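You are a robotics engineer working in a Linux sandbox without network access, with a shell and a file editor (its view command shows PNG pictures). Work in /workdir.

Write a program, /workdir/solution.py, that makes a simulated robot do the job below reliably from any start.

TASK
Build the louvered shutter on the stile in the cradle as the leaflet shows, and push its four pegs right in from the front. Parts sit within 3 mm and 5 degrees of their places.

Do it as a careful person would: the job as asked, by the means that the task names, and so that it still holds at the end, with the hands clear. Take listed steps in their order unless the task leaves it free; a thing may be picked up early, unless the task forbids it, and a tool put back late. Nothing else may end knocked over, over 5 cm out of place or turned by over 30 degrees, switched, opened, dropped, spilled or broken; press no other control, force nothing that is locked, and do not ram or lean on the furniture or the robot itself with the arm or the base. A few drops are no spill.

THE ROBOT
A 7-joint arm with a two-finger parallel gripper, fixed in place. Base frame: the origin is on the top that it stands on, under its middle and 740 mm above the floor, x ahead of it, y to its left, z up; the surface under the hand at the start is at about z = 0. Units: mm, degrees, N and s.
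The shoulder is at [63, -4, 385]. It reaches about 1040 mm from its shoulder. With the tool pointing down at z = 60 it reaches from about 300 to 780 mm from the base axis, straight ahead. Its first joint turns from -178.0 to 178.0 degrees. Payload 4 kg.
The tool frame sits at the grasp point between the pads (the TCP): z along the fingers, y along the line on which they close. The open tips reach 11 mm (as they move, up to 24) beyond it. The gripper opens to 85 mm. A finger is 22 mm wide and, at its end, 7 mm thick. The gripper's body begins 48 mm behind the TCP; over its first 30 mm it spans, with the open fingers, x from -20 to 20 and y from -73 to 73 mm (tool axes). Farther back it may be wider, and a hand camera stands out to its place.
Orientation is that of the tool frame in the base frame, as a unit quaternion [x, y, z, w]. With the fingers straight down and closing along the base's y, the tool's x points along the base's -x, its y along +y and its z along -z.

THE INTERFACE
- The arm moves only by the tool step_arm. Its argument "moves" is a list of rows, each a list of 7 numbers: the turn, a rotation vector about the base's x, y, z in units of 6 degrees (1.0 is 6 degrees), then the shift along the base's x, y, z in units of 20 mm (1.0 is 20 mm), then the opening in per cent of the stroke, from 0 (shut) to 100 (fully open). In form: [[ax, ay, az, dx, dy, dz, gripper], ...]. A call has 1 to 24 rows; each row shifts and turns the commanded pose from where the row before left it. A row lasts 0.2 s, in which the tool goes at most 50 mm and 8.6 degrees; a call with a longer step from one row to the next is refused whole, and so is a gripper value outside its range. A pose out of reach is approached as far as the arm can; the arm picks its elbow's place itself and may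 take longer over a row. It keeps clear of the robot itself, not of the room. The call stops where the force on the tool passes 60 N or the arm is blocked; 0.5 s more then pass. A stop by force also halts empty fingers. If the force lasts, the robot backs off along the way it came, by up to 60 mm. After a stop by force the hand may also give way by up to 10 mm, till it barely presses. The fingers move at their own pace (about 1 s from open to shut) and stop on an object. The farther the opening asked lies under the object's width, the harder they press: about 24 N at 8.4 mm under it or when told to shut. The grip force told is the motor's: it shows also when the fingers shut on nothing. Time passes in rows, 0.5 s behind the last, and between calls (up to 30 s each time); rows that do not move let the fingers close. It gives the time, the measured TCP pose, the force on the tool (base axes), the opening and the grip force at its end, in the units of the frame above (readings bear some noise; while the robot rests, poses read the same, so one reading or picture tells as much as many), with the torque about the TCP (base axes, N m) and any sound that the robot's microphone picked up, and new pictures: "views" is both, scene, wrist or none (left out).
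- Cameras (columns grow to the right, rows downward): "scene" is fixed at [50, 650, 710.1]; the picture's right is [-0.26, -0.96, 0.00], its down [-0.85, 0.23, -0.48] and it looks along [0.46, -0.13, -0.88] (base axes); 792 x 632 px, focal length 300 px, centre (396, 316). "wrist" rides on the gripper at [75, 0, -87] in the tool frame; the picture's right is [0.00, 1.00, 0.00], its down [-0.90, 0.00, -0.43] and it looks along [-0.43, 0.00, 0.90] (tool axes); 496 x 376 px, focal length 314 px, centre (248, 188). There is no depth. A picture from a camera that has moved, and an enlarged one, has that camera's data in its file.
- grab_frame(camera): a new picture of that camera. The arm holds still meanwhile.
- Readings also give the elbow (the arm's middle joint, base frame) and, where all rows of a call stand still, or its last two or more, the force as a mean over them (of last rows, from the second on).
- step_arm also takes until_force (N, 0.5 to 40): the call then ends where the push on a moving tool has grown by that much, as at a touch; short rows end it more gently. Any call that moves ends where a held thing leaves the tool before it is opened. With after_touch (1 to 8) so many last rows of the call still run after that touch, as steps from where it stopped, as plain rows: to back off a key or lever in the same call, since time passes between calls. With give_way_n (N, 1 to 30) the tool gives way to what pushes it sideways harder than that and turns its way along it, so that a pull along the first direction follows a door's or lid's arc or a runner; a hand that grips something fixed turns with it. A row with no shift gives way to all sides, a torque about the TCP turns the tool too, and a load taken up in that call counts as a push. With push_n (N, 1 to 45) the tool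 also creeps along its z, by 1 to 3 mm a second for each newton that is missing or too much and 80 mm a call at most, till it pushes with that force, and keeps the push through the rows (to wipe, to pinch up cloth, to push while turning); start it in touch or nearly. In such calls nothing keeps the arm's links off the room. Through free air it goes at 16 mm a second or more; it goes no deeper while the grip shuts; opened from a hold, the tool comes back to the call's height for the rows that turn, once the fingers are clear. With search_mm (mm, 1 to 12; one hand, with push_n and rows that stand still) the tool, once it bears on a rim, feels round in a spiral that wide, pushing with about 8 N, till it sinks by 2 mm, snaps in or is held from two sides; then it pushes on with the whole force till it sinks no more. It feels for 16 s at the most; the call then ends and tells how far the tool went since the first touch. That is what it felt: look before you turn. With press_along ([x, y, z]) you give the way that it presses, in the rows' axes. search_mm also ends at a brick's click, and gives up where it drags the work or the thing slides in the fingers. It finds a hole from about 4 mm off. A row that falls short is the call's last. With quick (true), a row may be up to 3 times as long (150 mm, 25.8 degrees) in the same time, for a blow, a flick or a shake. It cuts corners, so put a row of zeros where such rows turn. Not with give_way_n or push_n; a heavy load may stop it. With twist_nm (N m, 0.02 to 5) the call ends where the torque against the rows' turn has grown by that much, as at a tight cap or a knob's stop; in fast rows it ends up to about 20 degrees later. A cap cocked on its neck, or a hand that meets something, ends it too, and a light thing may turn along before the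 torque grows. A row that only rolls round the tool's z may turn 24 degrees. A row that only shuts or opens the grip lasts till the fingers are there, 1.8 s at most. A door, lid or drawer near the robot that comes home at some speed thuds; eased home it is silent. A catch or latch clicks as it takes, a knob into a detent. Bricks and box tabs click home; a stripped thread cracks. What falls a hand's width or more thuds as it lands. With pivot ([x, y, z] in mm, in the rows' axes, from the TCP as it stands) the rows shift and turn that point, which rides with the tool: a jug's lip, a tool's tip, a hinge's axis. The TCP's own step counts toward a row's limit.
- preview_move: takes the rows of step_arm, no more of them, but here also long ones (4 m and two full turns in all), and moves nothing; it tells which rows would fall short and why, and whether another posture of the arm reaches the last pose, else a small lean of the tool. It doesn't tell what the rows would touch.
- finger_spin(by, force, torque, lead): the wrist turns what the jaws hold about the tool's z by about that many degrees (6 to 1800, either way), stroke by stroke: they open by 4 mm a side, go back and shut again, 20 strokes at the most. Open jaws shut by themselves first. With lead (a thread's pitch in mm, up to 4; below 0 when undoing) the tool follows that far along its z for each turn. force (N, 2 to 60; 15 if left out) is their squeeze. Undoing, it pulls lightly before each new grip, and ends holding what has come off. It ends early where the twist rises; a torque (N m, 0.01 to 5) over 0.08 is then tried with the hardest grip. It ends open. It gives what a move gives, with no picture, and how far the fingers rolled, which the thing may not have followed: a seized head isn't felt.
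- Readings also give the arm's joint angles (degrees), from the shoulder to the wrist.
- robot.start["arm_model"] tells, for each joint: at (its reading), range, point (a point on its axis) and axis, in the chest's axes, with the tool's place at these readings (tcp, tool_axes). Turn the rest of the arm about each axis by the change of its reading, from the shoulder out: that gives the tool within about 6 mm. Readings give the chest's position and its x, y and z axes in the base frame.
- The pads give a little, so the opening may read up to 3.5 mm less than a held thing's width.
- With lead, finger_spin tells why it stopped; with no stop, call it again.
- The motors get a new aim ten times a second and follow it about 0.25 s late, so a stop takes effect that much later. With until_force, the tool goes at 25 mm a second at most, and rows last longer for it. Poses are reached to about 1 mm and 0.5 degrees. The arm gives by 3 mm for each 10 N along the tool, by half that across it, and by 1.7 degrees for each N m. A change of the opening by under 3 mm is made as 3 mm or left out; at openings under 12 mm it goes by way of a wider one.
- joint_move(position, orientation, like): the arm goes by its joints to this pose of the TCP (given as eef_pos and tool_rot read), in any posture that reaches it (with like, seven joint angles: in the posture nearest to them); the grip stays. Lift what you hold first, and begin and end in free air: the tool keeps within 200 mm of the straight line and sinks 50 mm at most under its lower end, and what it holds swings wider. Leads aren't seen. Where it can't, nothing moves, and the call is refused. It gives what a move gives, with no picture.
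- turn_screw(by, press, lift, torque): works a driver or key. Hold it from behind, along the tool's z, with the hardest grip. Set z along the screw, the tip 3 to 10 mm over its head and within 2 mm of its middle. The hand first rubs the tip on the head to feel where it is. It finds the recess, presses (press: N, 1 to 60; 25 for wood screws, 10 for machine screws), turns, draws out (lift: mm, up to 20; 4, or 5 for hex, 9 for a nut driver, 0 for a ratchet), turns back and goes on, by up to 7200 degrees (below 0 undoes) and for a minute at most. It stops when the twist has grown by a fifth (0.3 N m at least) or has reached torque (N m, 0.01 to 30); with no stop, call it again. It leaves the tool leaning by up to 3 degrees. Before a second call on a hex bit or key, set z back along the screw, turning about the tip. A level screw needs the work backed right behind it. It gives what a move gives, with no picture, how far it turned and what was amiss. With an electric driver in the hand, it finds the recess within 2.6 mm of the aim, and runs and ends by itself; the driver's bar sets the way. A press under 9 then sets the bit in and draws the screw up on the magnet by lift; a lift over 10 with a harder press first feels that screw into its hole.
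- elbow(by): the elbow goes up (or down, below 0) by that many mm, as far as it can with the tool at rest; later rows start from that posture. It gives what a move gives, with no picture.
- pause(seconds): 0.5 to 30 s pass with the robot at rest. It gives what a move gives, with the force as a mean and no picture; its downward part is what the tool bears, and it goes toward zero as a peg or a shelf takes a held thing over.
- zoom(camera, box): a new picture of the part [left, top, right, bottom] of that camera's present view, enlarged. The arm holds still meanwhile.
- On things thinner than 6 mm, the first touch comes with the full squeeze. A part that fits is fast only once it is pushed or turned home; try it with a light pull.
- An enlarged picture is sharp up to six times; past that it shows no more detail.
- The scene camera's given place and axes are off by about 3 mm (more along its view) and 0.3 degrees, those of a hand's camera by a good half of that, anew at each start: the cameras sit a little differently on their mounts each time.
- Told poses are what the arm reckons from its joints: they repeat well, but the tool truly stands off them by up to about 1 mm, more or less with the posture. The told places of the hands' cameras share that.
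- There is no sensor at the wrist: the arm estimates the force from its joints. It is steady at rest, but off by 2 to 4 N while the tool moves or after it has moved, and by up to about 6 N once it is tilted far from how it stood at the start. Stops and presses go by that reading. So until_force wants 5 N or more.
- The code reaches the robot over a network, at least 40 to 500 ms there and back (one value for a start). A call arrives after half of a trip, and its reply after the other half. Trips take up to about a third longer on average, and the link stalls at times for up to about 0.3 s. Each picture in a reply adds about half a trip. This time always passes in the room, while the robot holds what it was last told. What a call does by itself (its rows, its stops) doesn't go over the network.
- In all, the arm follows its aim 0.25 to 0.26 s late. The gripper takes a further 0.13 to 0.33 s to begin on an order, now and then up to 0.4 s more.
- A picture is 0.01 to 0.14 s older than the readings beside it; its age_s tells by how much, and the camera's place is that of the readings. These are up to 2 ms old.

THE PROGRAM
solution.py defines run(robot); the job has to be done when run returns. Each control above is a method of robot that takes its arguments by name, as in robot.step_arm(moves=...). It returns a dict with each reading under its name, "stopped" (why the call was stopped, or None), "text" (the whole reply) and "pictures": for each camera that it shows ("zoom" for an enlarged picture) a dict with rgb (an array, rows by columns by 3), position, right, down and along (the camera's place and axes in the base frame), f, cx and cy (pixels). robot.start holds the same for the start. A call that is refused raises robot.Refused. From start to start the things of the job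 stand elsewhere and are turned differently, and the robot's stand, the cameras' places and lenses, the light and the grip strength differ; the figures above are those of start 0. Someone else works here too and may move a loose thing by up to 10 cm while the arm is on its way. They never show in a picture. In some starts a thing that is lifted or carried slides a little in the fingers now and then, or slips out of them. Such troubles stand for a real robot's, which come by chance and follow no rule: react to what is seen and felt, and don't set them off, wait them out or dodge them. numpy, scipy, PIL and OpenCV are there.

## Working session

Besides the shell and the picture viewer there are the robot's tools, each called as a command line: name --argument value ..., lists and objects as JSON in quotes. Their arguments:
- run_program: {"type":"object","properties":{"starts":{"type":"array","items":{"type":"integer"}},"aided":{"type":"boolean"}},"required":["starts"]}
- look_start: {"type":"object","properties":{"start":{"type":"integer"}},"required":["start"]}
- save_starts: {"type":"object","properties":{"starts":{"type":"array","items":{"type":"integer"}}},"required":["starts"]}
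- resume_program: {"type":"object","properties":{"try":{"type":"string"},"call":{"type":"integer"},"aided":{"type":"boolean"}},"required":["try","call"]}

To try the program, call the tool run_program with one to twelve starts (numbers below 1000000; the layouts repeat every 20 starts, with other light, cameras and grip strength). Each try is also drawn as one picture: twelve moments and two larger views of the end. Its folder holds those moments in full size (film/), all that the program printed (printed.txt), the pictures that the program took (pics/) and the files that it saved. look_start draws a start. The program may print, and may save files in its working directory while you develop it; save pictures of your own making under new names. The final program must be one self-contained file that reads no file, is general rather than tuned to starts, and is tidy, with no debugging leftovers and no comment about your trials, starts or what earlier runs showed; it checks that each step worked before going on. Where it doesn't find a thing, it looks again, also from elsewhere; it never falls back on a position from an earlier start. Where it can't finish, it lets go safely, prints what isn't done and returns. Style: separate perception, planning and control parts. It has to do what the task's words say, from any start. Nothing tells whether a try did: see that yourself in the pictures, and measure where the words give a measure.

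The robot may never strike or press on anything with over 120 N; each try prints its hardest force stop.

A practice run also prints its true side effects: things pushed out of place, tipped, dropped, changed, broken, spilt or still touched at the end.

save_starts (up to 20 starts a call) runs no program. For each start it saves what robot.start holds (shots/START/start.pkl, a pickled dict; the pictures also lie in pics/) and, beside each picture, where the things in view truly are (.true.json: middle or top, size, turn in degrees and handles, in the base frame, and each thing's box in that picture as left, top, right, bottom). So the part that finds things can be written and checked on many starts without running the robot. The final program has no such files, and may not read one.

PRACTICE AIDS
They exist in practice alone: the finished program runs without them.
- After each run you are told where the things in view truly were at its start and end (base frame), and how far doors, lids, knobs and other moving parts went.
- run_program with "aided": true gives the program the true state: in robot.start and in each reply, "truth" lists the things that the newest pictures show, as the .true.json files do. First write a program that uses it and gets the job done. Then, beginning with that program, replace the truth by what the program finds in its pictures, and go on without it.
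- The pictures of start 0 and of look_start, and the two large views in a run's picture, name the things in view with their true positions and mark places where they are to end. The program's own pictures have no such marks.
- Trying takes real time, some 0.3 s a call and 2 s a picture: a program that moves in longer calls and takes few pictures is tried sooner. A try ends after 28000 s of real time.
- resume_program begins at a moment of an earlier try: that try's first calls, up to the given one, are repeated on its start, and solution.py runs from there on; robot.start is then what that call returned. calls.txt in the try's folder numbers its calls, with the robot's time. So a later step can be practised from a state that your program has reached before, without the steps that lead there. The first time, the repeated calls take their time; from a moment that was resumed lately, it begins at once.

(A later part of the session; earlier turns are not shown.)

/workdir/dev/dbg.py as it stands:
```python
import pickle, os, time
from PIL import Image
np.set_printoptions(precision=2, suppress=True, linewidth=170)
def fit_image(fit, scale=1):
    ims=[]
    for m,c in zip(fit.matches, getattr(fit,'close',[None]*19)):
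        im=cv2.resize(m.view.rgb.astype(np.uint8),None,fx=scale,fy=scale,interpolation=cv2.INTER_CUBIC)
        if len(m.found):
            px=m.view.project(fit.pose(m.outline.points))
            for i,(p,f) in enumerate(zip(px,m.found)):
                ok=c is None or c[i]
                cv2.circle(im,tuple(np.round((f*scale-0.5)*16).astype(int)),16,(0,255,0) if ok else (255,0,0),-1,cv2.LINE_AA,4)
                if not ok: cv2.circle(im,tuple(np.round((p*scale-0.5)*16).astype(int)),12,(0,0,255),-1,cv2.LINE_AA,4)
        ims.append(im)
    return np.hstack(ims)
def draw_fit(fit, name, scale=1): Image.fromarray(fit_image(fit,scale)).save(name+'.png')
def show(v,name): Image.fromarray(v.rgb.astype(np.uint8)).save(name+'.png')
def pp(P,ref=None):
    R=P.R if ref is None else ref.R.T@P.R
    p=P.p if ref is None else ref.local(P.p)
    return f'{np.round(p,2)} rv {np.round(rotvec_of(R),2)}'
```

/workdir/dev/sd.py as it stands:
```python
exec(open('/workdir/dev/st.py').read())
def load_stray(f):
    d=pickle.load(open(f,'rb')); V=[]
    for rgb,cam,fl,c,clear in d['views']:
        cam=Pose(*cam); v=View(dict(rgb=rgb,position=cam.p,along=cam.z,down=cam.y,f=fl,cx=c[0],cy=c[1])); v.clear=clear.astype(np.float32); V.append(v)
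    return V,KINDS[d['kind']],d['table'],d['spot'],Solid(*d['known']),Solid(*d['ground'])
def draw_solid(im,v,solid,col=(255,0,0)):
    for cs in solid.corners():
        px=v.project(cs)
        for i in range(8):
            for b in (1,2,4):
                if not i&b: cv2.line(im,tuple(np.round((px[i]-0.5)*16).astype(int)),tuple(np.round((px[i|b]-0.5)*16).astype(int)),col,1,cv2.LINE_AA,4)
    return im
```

View /workdir/tmp/m.png

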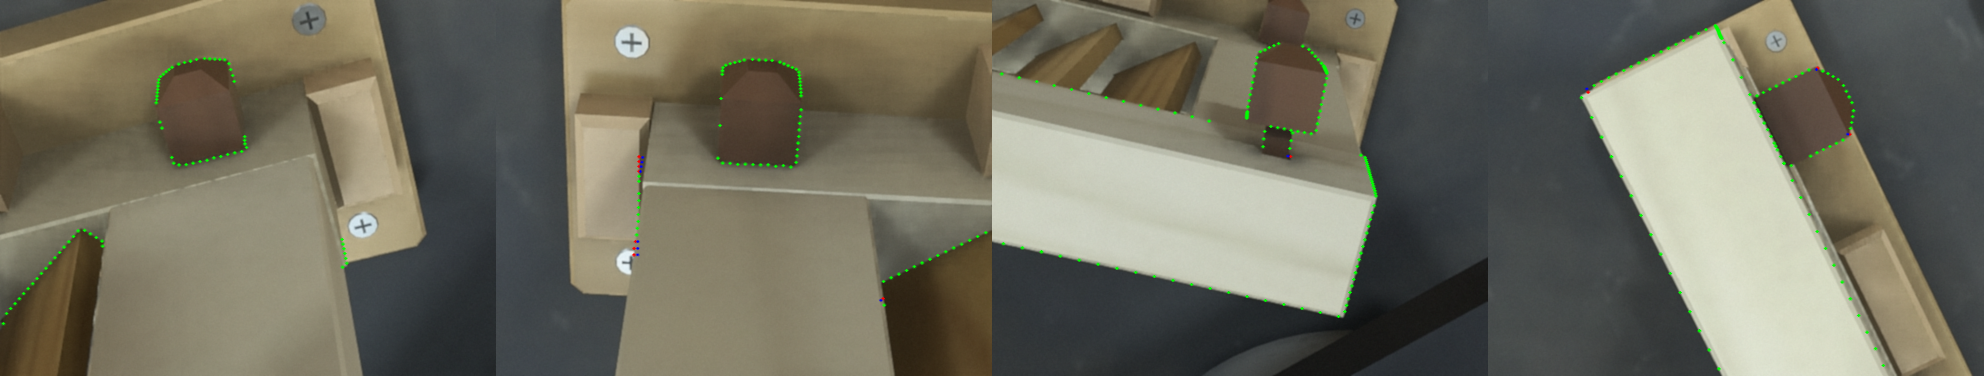

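```bash
cd /workdir && ls && wc -l src/*.py && cat dev/build.sh && grep -n "peg_gap\|measure_peg\|secure_pegs\|PEG_GAP\|1\.5" src/*.py
```

```text
dev
pics
runs
shots
solution.py
src
start0
tmp
   228 src/a_base.py
   208 src/b_parts.py
   413 src/c_view.py
   323 src/k_kin.py
   354 src/l_grips.py
   139 src/m_arm.py
   136 src/n_look.py
   128 src/p_hand.py
   264 src/r_job.py
  2193 total
#!/bin/bash
# usage: build.sh final | build.sh 'python lines'
cd /workdir
if [ "$1" = final ]; then cat src/*.py > solution.py; else (cat src/*.py dev/dbg.py; echo "$PRE"; cat dev/hook.py; echo "$1"; shift; for f in "$@"; do cat $f; done) > solution.py; fi
python3 -c "exec(compile(open('/workdir/solution.py').read(),'solution.py','exec'))"
src/a_base.py:203:        steps = np.linspace(1.0, length - 1.0, int(np.clip(length / 1.5, 3, 12 + length / 5)))
src/b_parts.py:145:            Outline.bar((-73.5, 14.5, 1.5), (-72, 16, 3), (72, 16, 3), (73.5, 14.5, 1.5)),
src/b_parts.py:148:           Outline.bar((-11, 3, 3), (-7, 8, 8), (7, 8, 8)) + Outline.bar((0, 3, 3), (33.5, 3, 3), (35, 1.5, 1.5)),
src/c_view.py:21:        self.clear = self.free_of(hand.grown(1.5))
src/c_view.py:95:        span = max(1.5, reach * np.median(scale))
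src/c_view.py:173:                              + [robust(m.misses(pose, m.view.told @ mount) / 1.5) for m in matches])
src/c_view.py:259:    fits = [Fit([view], LOWER_STILE, pose.shifted(-18 * EZ), (5, 5, 0, 0, 0, 1.5), lighter=True)
src/c_view.py:296:        fits.append(Fit(views, held.kind, guess, freedom, (4.0, 1.5, 0.7), obstacles))
src/c_view.py:304:    shifts = 1.5 - 0.8 * np.abs(part.pose.R[2])
src/c_view.py:310:    return Fit(views, part.kind, part.pose, (1, 1.5, 3, 0.5, 2, 0.7), (6.0, 3.0, 1.5, 0.8), obstacles).support > 0.5
src/c_view.py:313:def peg_gap(views, seat, stile, obstacles):
src/c_view.py:317:    fits = [Fit(views, PEG, seat.shifted(-gap * seat.x), (3, 1, 0.5, 2, 2, 2), (3.0, 1.5, 0.8), obstacles + stile.solid)
src/c_view.py:365:            self.maps.append(view.clear * view.free_of(known.grown(1.5)) * narrow * (2 * colour - 1))
src/c_view.py:412:    return Part(kind, fit_lying(views, kind, pose, ground, (2.5, 1.5, 0.8)).pose, stray=True)
src/k_kin.py:72:                + 1.5 * ramp(joints[:, 5], 25, 0) + ramp(joints[:, 3], 40, 14) ** 2
src/k_kin.py:91:        travel = np.abs(last - first) @ [2.0, 2.0, 1.0, 1.5, 0.8, 0.8, 0.8]
src/l_grips.py:73:              for along, gap, cost in ((-53, -6.6, 0), (-69, -6.6, 1.5), (-69, -9.6, 1.6), (-70, -12.6, 1.7))]
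src/l_grips.py:175:        return [grips[i] for i in np.argsort(costs) if costs[i] < min(costs) + 1.5]
src/l_grips.py:203:        for short, tilt in ((0, 0), (3, 0), (3, 1.5), (3, -1.5), (5, 2.5), (5, -2.5)):
src/l_grips.py:207:            choices.append((0.3 * (short + abs(tilt)) + 1.5 * max(0, 3 - room) + 0.5 * max(0, 2 - give), pose))
src/l_grips.py:321:                    cost = max(self.planner.cost(tool.shifted(lift * EZ), 0, obstacles, 1.5) for lift in (0, 50))
src/l_grips.py:351:                if all(np.isfinite(self.planner.cost(tool.shifted(step), 0, obstacles, 1.5)) for step in path):
src/n_look.py:102:    def measure_peg(self, stile, mortise):
src/n_look.py:106:        return peg_gap(self.look_at(points, 240, enlarged=True), seat, stile, others)
src/p_hand.py:75:        reaches = (20.0, 10.0, 5.0, 3.0) if views else (6.0, 3.0, 1.5, 0.7)
src/r_job.py:124:        for shift in (1.5, -1.5):
src/r_job.py:151:        rise, least = (1.5, -9.0) if stile.kind is UPPER_STILE else (0.0, -6.0)
src/r_job.py:208:    def secure_pegs(self):
src/r_job.py:212:                     if self.lookout.measure_peg(self.world.built_of(kind)[0], mortise) > 1.5]
src/r_job.py:226:                + [("checking the pegs", self.secure_pegs)])
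```

```bash
cd /workdir && cat src/r_job.py && sed -n 300,325p src/c_view.py && sed -n 95,110p src/n_look.py && sed -n 135,160p src/b_parts.py
```

```text
# =============================================================================
# The job
# =============================================================================


class Builder:
    """The steps of the leaflet."""

    def __init__(self, robot):
        self.world = World()
        planner = Planner(Kinematics(robot.start), self.world)
        self.arm, self.handling = Arm(robot, planner), Handling(planner)
        self.lookout = Lookout(self.arm)
        self.porter = Porter(self.arm, self.handling, self.lookout)

    def sight(self, part, spot, radius):
        """Sees the held part and a built one round a spot in one picture; returns the built one's pose."""
        arm, held = self.arm, self.arm.carried
        ends = held.kind.solid.corners().reshape(-1, 3)
        ends[:, 0] = np.maximum(ends[:, 0], -11)
        around = np.array([[1, 0, 0.8], [-1, 0, -0.8]]) @ self.world.stile.R.T
        view = arm.view(np.vstack([held.pose(ends), spot + radius * around]))
        return self.locate(part, view)

    def locate(self, part, view):
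        """Finds the held part and a built one in a view; returns the built one's pose."""
        arm = self.arm
        if not self.porter.check_hold(view):
            raise Setback(f"the {arm.held.kind.name} has shifted in the fingers")
        fit = fit_placed([view], part, self.world.solid(part) + arm.carried.solid)
        return fit.pose if fit.support > 0.4 else part.pose

    def stand_in_stile(self, aim_for, depth, shove=0.0):
        """Brings the held part over its hole from the front and lowers it by the hole's depth.

        `aim_for` gives the part's final pose for a pose of the lower stile. With a `shove`, the part
        first tips back that far about its foot, which makes the slat behind it lean out of the way.
        """
        arm, stile = self.arm, self.world.stile
        aside = -22 * stile.y
        for attempt in range(3):
            seat = aim_for(stile)
            standoff = arm.holding_at(seat.shifted((depth + 10) * EZ + aside))
            arm.move(standoff) if attempt else arm.travel(standoff)
            seat = aim_for(self.sight(self.world.built[0], stile([stile.local(seat.p)[0], 0, 18]), 30))
            above = arm.holding_at(seat.shifted((depth + 10) * EZ))
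            tipped = above.turned(-shove * seat.y, stile([stile.local(seat.p)[0], 0, 28]))
            arm.move(above, tipped, above, above.shifted(-6 * EZ), step=8, spin=2)
            arm.move(arm.steered(arm.holding_at(seat.shifted((depth + 2) * EZ))))
            arm.feel(arm.steered(arm.holding_at(seat.shifted(-0.3 * EZ))), step=3)
            if arm.carried.pose.p[2] < seat.p[2] + min(4, depth - 4):
                return
            arm.move(arm.holding_at(seat.shifted((depth + 10) * EZ)))
        raise Setback(f"the {arm.held.kind.name} does not go in")

    def let_go(self, seat):
        """Leaves the held part in its seat, backs away, and looks whether it has stayed there."""
        arm = self.arm
        part = Part(arm.release(RELEASE_SLACK).kind, seat)
        self.world.built.append(part)
        arm.move(arm.aim.shifted(-12 * arm.aim.z), arm.aim.shifted(-45 * arm.aim.z), step=12)
        if part.kind is not PEG and not self.lookout.confirms(part):
            self.world.built.remove(part)
            raise Setback(f"the {part.kind.name} did not stay in its place")

    def fetch_for(self, kind, grips, seats, stops):
        """Fetches a part in a grip that suits one of the seats, and returns that seat's index."""
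        self.porter.fetch(kind, self.handling.usable(grips, seats, stops))
        return np.argmin([self.handling.seat_cost(self.arm.holding_at(seat), kind.width + 6, stops) for seat in seats])

    def set_rail(self, mortise):
        seats = rail_seats(self.world.stile, mortise)
        side = self.fetch_for(RAIL, RAIL_GRIPS, seats, lambda tool: [tool.shifted(40 * EZ)])
        self.stand_in_stile(lambda stile: rail_seats(stile, mortise)[side], 27)
        self.let_go(seats[side])

    def set_slat(self, slot):
        arm, seat = self.arm, slat_seat(self.world.stile, slot)
        self.porter.fetch(SLAT, [self.handling.slat_grip(slot)])

        def aim_for(stile):
            return self.handling.slat_release(stile, slot, arm.held.pose.inverse())[1]

        depth = SLOT_DEPTH - (aim_for(self.world.stile).p[2] - seat.p[2])
        self.stand_in_stile(aim_for, depth, 7.0 if slot and arm.grip is not SLAT_GRIPS[0] else 0.0)
        self.let_go(seat)

    def sight_rails(self, seat):
        """Takes the held upper stile past both rails; returns its seat as the hand camera sees it."""
        arm, stile, shifts = self.arm, self.world.stile, []
        for rail, tool in zip(self.world.built_of(RAIL), self.handling.rail_sightings(arm.holding_at(seat))):
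            arm.move(tool, step=45) if shifts else arm.travel(tool)
            shifts.append((self.locate(rail, arm.view()).p - rail.pose.p) * [1, 1, 0])
        twist = np.degrees((shifts[1] - shifts[0]) @ stile.y / np.ptp(MORTISE_X))
        return seat.shifted(np.mean(shifts, axis=0)).turned(twist * EZ)

    def comb(self, seat, side, beyond):
        """Sweeps the slats' tops from one side to upright and beyond, with the flank of the held upper stile."""
        arm, stile = self.arm, self.world.stile
        away = side * stile.R @ heading(SLOT_ANGLE + 90)
        touch = arm.holding_at(seat.shifted(4.5 * EZ + side * COMB_OFFSET * stile.y + self.handling.comb_slide()))
        beside = touch.shifted(13 * away)
        arm.move(arm.aim.shifted((beside.p[2] + 36 - arm.aim.p[2]) * EZ), beside.shifted(36 * EZ), beside)
        arm.move(arm.steered(touch.shifted(-beyond * away)), step=1.2)
        arm.move(beside, beside.shifted(36 * EZ), step=12)

    def lower_stile(self, seat, height):
        """Lowers the held upper stile from a height toward its seat; returns how far above that it stops."""
        arm = self.arm
        above = arm.holding_at(seat.shifted(height * EZ))
        arm.move(arm.aim.shifted(max(0, above.p[2] - arm.aim.p[2]) * EZ), above.shifted(2 * EZ), step=12)
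        arm.move(arm.steered(above))
        arm.feel(arm.steered(arm.holding_at(seat.shifted(-2 * EZ))), step=3)
        return arm.carried.pose.p[2] - seat.p[2]

    def fit_stile_on(self, seat):
        """Feels along for the tenons, then across for the slats; returns how far the held stile stays above its seat."""
        arm, stile = self.arm, self.world.stile
        for shift in (0, 3, -3, 6, -6, 9, -9):
            left = self.lower_stile(seat.shifted(shift * stile.x), 32)
            if left < 20:
                arm.held.pose = arm.held.pose.shifted(-shift * stile.x @ arm.pose.R)
                break
        for shift in (1.5, -1.5):
            if 4.5 < left < 20:
                left = self.lower_stile(seat.shifted(shift * stile.R @ heading(SLOT_ANGLE + 90)), 16)
        if left > 4.5:
            arm.move(arm.holding_at(seat.shifted(40 * EZ)), step=6)
        return left

    def set_upper_stile(self):
        seats = stile_seats(self.world.stile)
        seat = seats[self.fetch_for(UPPER_STILE, STILE_GRIPS, seats, self.handling.rail_sightings)]
        for side in (-1, 1):
            seen = self.sight_rails(seat)
            self.comb(seen, side, 7.5)
            self.comb(seen, -side, 0.0)
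            left = self.fit_stile_on(seen)
            if left <= 4.5:
                return self.let_go(seats[0])
            if left > 20:
                break
        raise Setback("the upper stile does not go on")

    def slide_peg_in(self, stile, mortise):
        """Slides the held peg into a hole of a stile, as far as it goes with a light push.

        The shutter's top sways back under that push, which lifts the upper holes a little.
        """
        arm, seat = self.arm, peg_seat(stile, mortise)
        rise, least = (1.5, -9.0) if stile.kind is UPPER_STILE else (0.0, -6.0)
        for attempt, offset in enumerate(([0, 0, 0], [0, 0, 0.8], [0, 0.8, 0], [0, -0.8, 0], [0, 0, -0.8])):
            standoff = arm.holding_at(seat.shifted(-52 * seat.x))
            arm.move(standoff) if attempt else arm.travel(standoff)
            seen = self.sight(stile, seat(PEG.half[0] * EX), 25)
            seat = peg_seat(Part(stile.kind, seen), mortise)
            aim = seat @ Pose(offset)
            arm.move(arm.holding_at(aim.shifted(-35 * seat.x)), step=8)
            home = arm.steered(arm.holding_at(aim))
            short = self.handling.peg_release(seat, arm.held.pose.inverse())
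            arm.move(home.shifted(-31 * seat.x + 0.3 * rise * EZ))
            arm.feel(home.shifted(-17 * seat.x + rise * EZ), step=2.5, force=14)
            arm.feel(home.shifted(-short * seat.x + 0.5 * rise * EZ), step=2.5, force=14)
            if seat.local(arm.carried.pose.p)[0] > min(least, -short - 2):
                return seat
            arm.move(home.shifted(-35 * seat.x), step=8)
        raise Setback("the peg does not go in")

    def poke_peg(self, seat):
        """Pushes a lower peg with the shut fingertips; returns how far it still stands out."""
        arm = self.arm
        touch = self.handling.poke(seat)
        arm.travel(touch.shifted(-20 * seat.x), 0)
        arm.move(arm.aim)
        stands_out = arm.feel(arm.steered(touch.shifted(8 * seat.x)), step=3, force=14) - 8
        arm.move(touch.shifted(-20 * seat.x))
        return stands_out

    def pinch_peg(self, stile, mortise):
        """Pinches an upper peg and its stile together; returns how far the peg still stands out."""
        arm = self.arm
        tool = self.handling.pinch(stile, mortise)
        arm.travel(tool.shifted(45 * EZ), arm.STROKE)
        if arm.feel(tool) > 3:
            raise Setback("something is in the way of the fingers at the peg")
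        width = arm.set_opening(0)
        arm.set_opening(arm.STROKE)
        arm.move(tool.shifted(45 * EZ))
        return width - UPPER_STILE.width - PEG_HEAD

    def set_peg(self, kind, mortise):
        """Puts a peg in a hole of the lower or the upper stile, unless there is one, and pushes it right in."""
        world, stile = self.world, self.world.built_of(kind)[0]
        if world.peg_in(stile, mortise) is None:
            seat = peg_seat(stile, mortise)
            self.fetch_for(PEG, PEG_GRIPS, [seat.shifted(-9 * seat.x)], lambda tool: [tool.shifted(-44 * seat.x)])
            self.let_go(self.slide_peg_in(stile, mortise))
        peg = world.peg_in(stile, mortise)
        for _ in range(3):
            stands_out = self.pinch_peg(stile, mortise) if kind is UPPER_STILE else self.poke_peg(peg.pose)
            if stands_out < -7:
                world.built.remove(peg)
                raise Setback("the peg is not in its hole")
            if stands_out < 1.8:
                return
        raise Setback(f"the peg stands out by {stands_out:.0f} mm")

    def secure_pegs(self):
        """Looks at all pegs, since work on one can shake another loose, and pushes in any that stands out."""
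        for _ in range(3):
            holes = [(kind, mortise) for kind, mortise in PEG_HOLES
                     if self.lookout.measure_peg(self.world.built_of(kind)[0], mortise) > 1.5]
            if not holes:
                return
            for hole in holes:
                self.set_peg(*hole)
        raise Setback("a peg still seems to stand out")

    def steps(self):
        """The job as a list of named steps."""
        return ([("finding the parts", self.lookout.first_survey)]
                + [(f"rail {i + 1}", functools.partial(self.set_rail, i)) for i in range(2)]
                + [(f"slat {i + 1}", functools.partial(self.set_slat, i)) for i in range(10)]
                + [("upper stile", self.set_upper_stile)]
                + [(f"peg {i + 1}", functools.partial(self.set_peg, *hole)) for i, hole in enumerate(PEG_HOLES)]
                + [("checking the pegs", self.secure_pegs)])

    def recover(self):
        """Gets the hand clear and looks at the table anew."""
        arm = self.arm
        arm.move(arm.aim.shifted(50 * EZ))
        if arm.held is None or self.lookout.missing():
            self.lookout.survey()

    def attempt(self, name, step):
        for attempt in range(7):
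            try:
                if attempt and self.world.built:
                    self.recover()
                step()
                return True
            except Setback as setback:
                print(f"{name}: {setback}")
        return False

    def withdraw(self):
        """Lays down whatever the hand still holds, and takes the hand well clear."""
        arm = self.arm
        try:
            if arm.held is not None:
                self.porter.put_aside()
        except Setback as setback:
            print(f"letting go: {setback}")
        if not (self.world.built and self.lookout.overview([(0, -100)])):
            arm.move(arm.aim.shifted(60 * EZ))


def run(robot):
    builder = Builder(robot)
    steps = builder.steps()
    while steps and builder.attempt(*steps[0]):
        steps.pop(0)
    builder.withdraw()
    print("Not done: " + ", ".join(name for name, _ in steps) if steps else "The shutter is built and pegged.")


def fit_placed(views, part, obstacles):
    """The fit of a part that is in its known place, which shows the small errors of the hand's pose there."""
    shifts = 1.5 - 0.8 * np.abs(part.pose.R[2])
    return Fit(views, part.kind, part.pose, (*shifts, *(0.1 * np.abs(part.pose.R[2]))), (3.0, 1.2, 0.6), obstacles)


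def is_in_place(views, part, obstacles):
    """Whether a part that was built in shows where it belongs, give or take some lean."""
    return Fit(views, part.kind, part.pose, (1, 1.5, 3, 0.5, 2, 0.7), (6.0, 3.0, 1.5, 0.8), obstacles).support > 0.5


def peg_gap(views, seat, stile, obstacles):
    """How far a peg stands out from its seat in a stile; infinite if it isn't seen there."""
    seen = fit_placed(views, stile, obstacles + PEG.solid.at(seat))
    seat = seen.pose @ stile.pose.inverse() @ seat if seen.support > 0.5 else seat
    fits = [Fit(views, PEG, seat.shifted(-gap * seat.x), (3, 1, 0.5, 2, 2, 2), (3.0, 1.5, 0.8), obstacles + stile.solid)
            for gap in (0, 3, 6, 10, 14)]
    fit = max(fits, key=lambda fit: fit.count * fit.support)
    return -seat.local(fit.pose.p)[0] if fit.support > 0.5 else np.inf


def find_parts(views, kind, count, table, centre, ground, hidden):
    """Up to `count` loose parts of a kind; the hidden solids are left out of the pictures."""
    guesses = [guess for level in kind.pattern.levels

    def confirms(self, part):
        """Whether a part that was just built in is seen in its place, from here or else from above."""
        others = self.world.solid(part)
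        return (is_in_place([self.arm.view()], part, others)
                or is_in_place(self.look_at(part.pose(part.kind.skin), 300), part, others))

    def measure_peg(self, stile, mortise):
        """How far the peg in a hole of this stile is seen to stand out."""
        seat, others = peg_seat(stile, mortise), self.world.solid(self.world.peg_in(stile, mortise), stile)
        points = seat([[x, y, 9] for x in (-25, -8, 6) for y in (-9, 9)] + [[40, y, 20] for y in (-30, 30)])
        return peg_gap(self.look_at(points, 240, enlarged=True), seat, stile, others)

    def missing(self):
        return [kind for kind in (UPPER_STILE, RAIL, SLAT, PEG) if self.world.missing(kind, self.arm.held) > 0]


LOWER_STILE = Kind("lower stile", 1, [0], centred(195, 15, 18), stile_outline(1) + slotted_face(1),
                   Pattern("bright", [54], [(-194, 194, -14, 14)], slot_patches()))
UPPER_STILE = Kind("upper stile", 1, [0], centred(195, 15, 18), stile_outline(-1) + slotted_face(-1),
                   Pattern("cream", [28], [(-193, 193, -12, 12), (-193, -180, -12, 12), (180, 193, -12, 12)],
                           margins(-195, 195, 15, gap=7)))
RAIL = Kind("rail", 2, [0, 2], centred(62, 22.5, 15) + centred(89, 14, 5), rail_outline(),
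            Pattern("cream", [22], [(-60, 60, -20, 20), (62, 86, -12, 12), (-86, -62, -12, 12)],
                    margins(-89, 89, 22.5, gap=6)))
SLAT = Kind("slat", 10, [0, 2], centred(73.5, 16, 3),
            Outline.bar((-73.5, 14.5, 1.5), (-72, 16, 3), (72, 16, 3), (73.5, 14.5, 1.5)),
            Pattern("yellow", [16, 5, 40], [(-72, 72, -15, 15)], margins(-73.5, 73.5, 16)))
PEG = Kind("peg", 4, [0, 1, 2, 3], centred(7, 8, 8) + Solid.box((-11, 35), (-3, 3), (-3, 3)),
           Outline.bar((-11, 3, 3), (-7, 8, 8), (7, 8, 8)) + Outline.bar((0, 3, 3), (33.5, 3, 3), (35, 1.5, 1.5)),
           Pattern("brown", [9, 27], [(-8, 6, -7, 7), (8, 34, -2.5, 2.5)],
                   margins(-11, 35, 8, gap=4) + [(13, 35, 6, 11), (13, 35, -11, -6)], 2.0, False))

TABLE = Solid.box((-2000, 2000), (-2000, 2000), (-500, 0))

# The cradle, with the two sticks that are fixed beside it, in the lower stile's frame: -y is the front.
CRADLE = sum([Solid.box((-215, 215), (-40, 40), (-36, -18)), Solid.box((-211, 211), (-16, 16), (-18, -6))]
             + [Solid.box((x - 25, x + 25), (-33, 33), (-18, 8)) for x in (-100, 100)]
             + [Solid.box((-341, 281), (y - 6.5, y + 6.5), (-36, -24)) for y in (-113, -193)], Solid())

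# The leaflet on its stand, from the middle of its lower edge; it leans toward y.
LEAFLET = (Solid.box((-218, 218), (-5, 12), (0, 315)).at(Pose(axes=turn(-30 * EX)))
```

```bash
cd /workdir && cat dev/hook.py && cat dev/gapv.py && ls runs
```

```text
# ---- development hooks: logging, checkpoints
import traceback
KINDS={k.name:k for k in (UPPER_STILE,RAIL,SLAT,PEG,LOWER_STILE)}
class Proxy:
    def __init__(s,r,n=0): s.r=r; s.start=r.start; s.n=n; s.t=r.start['time']; s.last=None; s.Refused=r.Refused
    def __getattr__(s,name):
        f=getattr(s.r,name)
        def g(**k):
            s.n+=1
            try: out=f(**k)
            except s.r.Refused as e: log('REFUSED',name,str(e)[:200]); raise
            if name=='joint_move' and (VERB or np.abs(np.array(out['joint angles'])-k['like']).max()>12): log('jm',np.round(k['like']),np.round(out['joint angles']))
            pass; s.t=out.get('time',s.t) or s.t; s.last=out
            if name=='elbow': log('ELBOW',k,out['joint angles'],out['eef_pos'])
            if name in('grab_frame','zoom'): s.lastpic=s.n
            if out.get('stopped'): log('STOP',out['stopped'][:150],'F',out.get('ft_force'))
            for line in out.get('text','').split('\n'):
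                if 'sound' in line.lower() or 'heard' in line.lower(): log('SOUND',line[:200])
            return out
        return g
PX=None; B=None; LOGF=None
def log(*a):
    global LOGF
    if LOGF is None: LOGF=open('log.txt','w')
    print('[%d %.0f]'%(PX.n,PX.t),*a,file=LOGF,flush=True)
def wrap(cls,name,after):
    f=getattr(cls,name) if cls else globals()[name]
    def g(*a,**k):
        r=f(*a,**k); after(r,*a,**k); return r
    setattr(cls,name,g) if cls else globals().__setitem__(name,g)
def logfit(tag):
    def after(fit,views,*a,**k):
        if len(views)>3 and tag=='lying': return
        guess={'lying':lambda:a[1],'held':lambda:a[1]@a[0].pose,'built':lambda:a[0].pose}[tag]()
        kind=a[0] if tag=='lying' else a[0].kind
        log('fit',tag,kind.name,pp(fit.pose,guess),'sup %.2f end %.2f n %d'%(fit.support,fit.end_support,fit.count))
        try: Image.fromarray(fit_image(fit)).save('f%03d_%s_%s.jpg'%(PX.n,tag,kind.name.split()[0]),quality=88)
        except Exception as e: log('draw',e)
    return after
if 'NOHOOK' not in globals():
    wrap(None,'fit_lying',logfit('lying')); wrap(None,'fit_held',logfit('held')); wrap(None,'fit_placed',logfit('built'))
    wrap(Arm,'feel',lambda r,s,goal,*a,**k: log('feel',round(r,1),'err',(s.pose.p-goal.p).round(1),'F',s.force,'T',s.reading['wrist_torque']))
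    wrap(Arm,'travel',lambda r,s,goal,*a,**k: log('travel',goal.p.round(),'err',(s.pose.p-goal.p).round(1),'q',s.joints.round().astype(int)) if np.linalg.norm(s.pose.p-goal.p)>1.5 or VERB else None)
    wrap(Arm,'set_opening',lambda r,s,o: log('opening',round(o,1),'->',r,'grip',s.reading['grip_force']))
    wrap(None,'find_stray',lambda r,views,kind,table,spot,*a: log('stray',kind.name,spot.round(),len(views),r and (pp(r.pose),r.pose.x.round(2),r.pose.z.round(2))))
    wrap(Lookout,'survey',lambda r,s: log('survey',[(p.kind.name,p.pose.p.round().tolist()) for p in s.world.loose if p.stray],'missing',[k.name for k in s.missing()]))
    wrap(Lookout,'measure_peg',lambda r,s,*a: log('gap',round(r,1)))
    wrap(None,'is_in_place',lambda r,*a: r or log('NOT IN PLACE'))
    _pg=peg_gap
    def peg_gap(views,seat,stile,ob):
        S=lambda x:(x.centres,x.halves,x.axes)
        pickle.dump(dict(views=[(v.rgb.astype(np.uint8),P2(v.camera),v.f,v.centre,v.clear.astype(np.uint8)) for v in views],kind=stile.kind.name,table=P2(seat),spot=P2(stile.pose),known=S(ob),ground=S(ob)),open('gap%d.pkl'%PX.n,'wb'))
        return _pg(views,seat,stile,ob)
    wrap(Builder,'poke_peg',lambda r,s,*a: log('poke',round(r,1)))
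    wrap(Builder,'pinch_peg',lambda r,s,*a: log('pinch',round(r,1)))
    wrap(Builder,'lower_stile',lambda r,s,*a: log('lower_stile',round(r,1)))
    wrap(Handling,'drag',lambda r,s,p: log('dragplan',p.kind.name,r and (r[0].p.round(),r[0].z.round(2),np.round(r[1]))))
    wrap(Handling,'turn_over',lambda r,s,p: log('turnplan',p.kind.name,p.side,r and pp(r[1])))
    _init=Trip.__init__
    def _trip(s,planner,start,joints,goal,opening,held):
        global TRIP
        TRIP=(P2(start),joints,P2(goal),opening); _init(s,planner,start,joints,goal,opening,held)
    Trip.__init__=_trip
    def _chk(r,s,seat):
        part=s.world.built[-1]
        if part.kind is not PEG: log('check'); fit_placed([s.arm.view()],part,s.world.solid(part))
    if 'CHECK' in globals(): wrap(Builder,'let_go',_chk)
    _fs=find_stray
    def find_stray(views,kind,table,spot,known,ground):
        S=lambda x:(x.centres,x.halves,x.axes)
        pickle.dump(dict(views=[(v.rgb.astype(np.uint8),P2(v.camera),v.f,v.centre,v.clear.astype(np.uint8)) for v in views],kind=kind.name,table=table,spot=spot,known=S(known),ground=S(ground)),open('stray%d.pkl'%PX.n,'wb'))
        return _fs(views,kind,table,spot,known,ground)
TRIP=None
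VERB=False
def P2(p): return None if p is None else (p.p,p.R)
def dump(b,name):
    w,a=b.world,b.arm
    parts=lambda L:[(p.kind.name,P2(p.pose)) for p in L]
    strays=[p.stray for p in w.loose]
    d=dict(n=PX.n,trip=TRIP,strays=strays,fix={k:(v.centres,v.halves,v.axes) for k,v in w.fixtures.items()},loose=parts(w.loose),built=parts(w.built),stile=P2(w.stile),outline=w.table_outline,
      aim=P2(a.aim),opening=a.opening,mount=P2(a.mount),held=parts([a.held]) if a.held else None,hw=a.held_width,grip=a.grip and (P2(a.grip.pose),P2(a.grip.closed),a.grip.width,a.grip.opening),table=b.lookout.table,
      start={k:v for k,v in START.items() if k!='pictures'}|{'pictures':{'wrist':START['pictures']['wrist']}})
    pickle.dump(d,open('ck_%s.pkl'%name.replace(' ',''),'wb'))
def restore(robot,path):
    global START
    d=pickle.load(open(path,'rb')); now=robot.start; START=robot.start=d['start']; robot.n=d['n']
    b=Builder(robot); w,a=b.world,b.arm; parts=lambda L:[Part(KINDS[n],Pose(*p)) for n,p in L]
    w.fixtures={k:Solid(*v) for k,v in d['fix'].items() if k!='table'}; w.loose=parts(d['loose']); w.built=parts(d['built']); w.stile=Pose(*d['stile']); w.table_outline=d['outline']
    a.aim=Pose(*d['aim']); a.opening=d['opening']; a.mount=Pose(*d['mount']); a.held=parts(d['held'])[0] if d['held'] else None; a.held_width=d['hw']; b.lookout.table=d['table']
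    for p,f in zip(w.loose,d.get('strays',[])): p.stray=f
    a.reading=now if 'eef_pos' in now and 'joint angles' in now else robot.pause(seconds=0.5)
    return b
RESUME=None; UNTIL=None; AFTER=None
_print=print
def print(*a,**k):
    _print(*a,**k)
    if 'file' not in k and PX is not None:
        log('PRINT',*a)
        if B is not None and B.world.built: dump(B,'fail%d'%PX.n)
def run(robot):
    global PX,B,START
    PX=robot=Proxy(robot); START=robot.start
    B=builder=restore(robot,RESUME[0]) if RESUME else Builder(robot)
    steps=builder.steps(); names=[n for n,_ in steps]
    try:
        for name,step in steps[names.index(RESUME[1]) if RESUME else 0:names.index(UNTIL) if UNTIL else None]:
            log('=====',name)
            if builder.world.stile is not None: dump(builder,name)
            if not builder.attempt(name,step): print('FAILED at',name); break
        else:
            dump(builder,'end')
            if AFTER: AFTER(builder)
        if not UNTIL: builder.withdraw()
    except Exception: print(traceback.format_exc())
    print('calls',PX.n,'time',PX.t)
exec(open('/workdir/dev/sd.py').read())
ims=[]
for f in sys.argv[1:]:
    V,kind,seat,sp,ob,_=load_stray(f); seat=Pose(*seat); stile=Part(kind,Pose(*sp))
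    FF=[]; _i=Fit.__init__
    def ii(s,*a,**k): _i(s,*a,**k); FF.append(s)
    Fit.__init__=ii; g=peg_gap(V,seat,stile,ob); Fit.__init__=_i
    best=max(FF[1:],key=lambda f:f.count*f.support); print(f,'gap %.1f'%g,'stile %.2f %d peg %.2f %d'%(FF[0].support,FF[0].count,best.support,best.count))
    a=fit_image(FF[0]); V[0].rgb=a.astype(np.float32); ims.append(fit_image(best))
while len(ims)%4: ims.append(ims[0]*0)
Image.fromarray(np.vstack([np.hstack(ims[i:i+4]) for i in range(0,len(ims),4)])).save('tmp/m.png')
002_start1
003_start8
004_start0
005_start8
006_start16
007_start16
008_start7
009_start0
010_start7
011_start1
011_start12
011_start17
011_start19
011_start3
011_start9
012_start0
012_start1
012_start10
012_start7
013_start7
013_start8
014_start0
014_start1
014_start10
014_start2
014_start3
014_start4
014_start5
014_start6
014_start9
015_start11
015_start12
015_start13
015_start14
015_start15
015_start16
015_start17
015_start18
015_start19
016_start0
016_start1
017_start0
017_start1
017_start2
017_start3
018_start0
019_start0
020_start0
021_start0
022_start2
023_start2
024_start0
024_start1
024_start2
024_start3
025_start0
026_start12
026_start16
026_start4
026_start7
027_start21
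027_start24
027_start25
027_start26
027_start27
027_start28
027_start29
027_start37
028_start27
029_start25
```

```bash
cd /workdir && sed -i 's/built_of(kind)\[0\], mortise) > 1.5\]/built_of(kind)[0], mortise) > 2.0]/' src/r_job.py && grep -n "measure_peg" src/r_job.py && dev/build.sh 'pass' && cp -r src tmp/src_030 && echo ok
```

```text
212:                     if self.lookout.measure_peg(self.world.built_of(kind)[0], mortise) > 2.0]
ok
```

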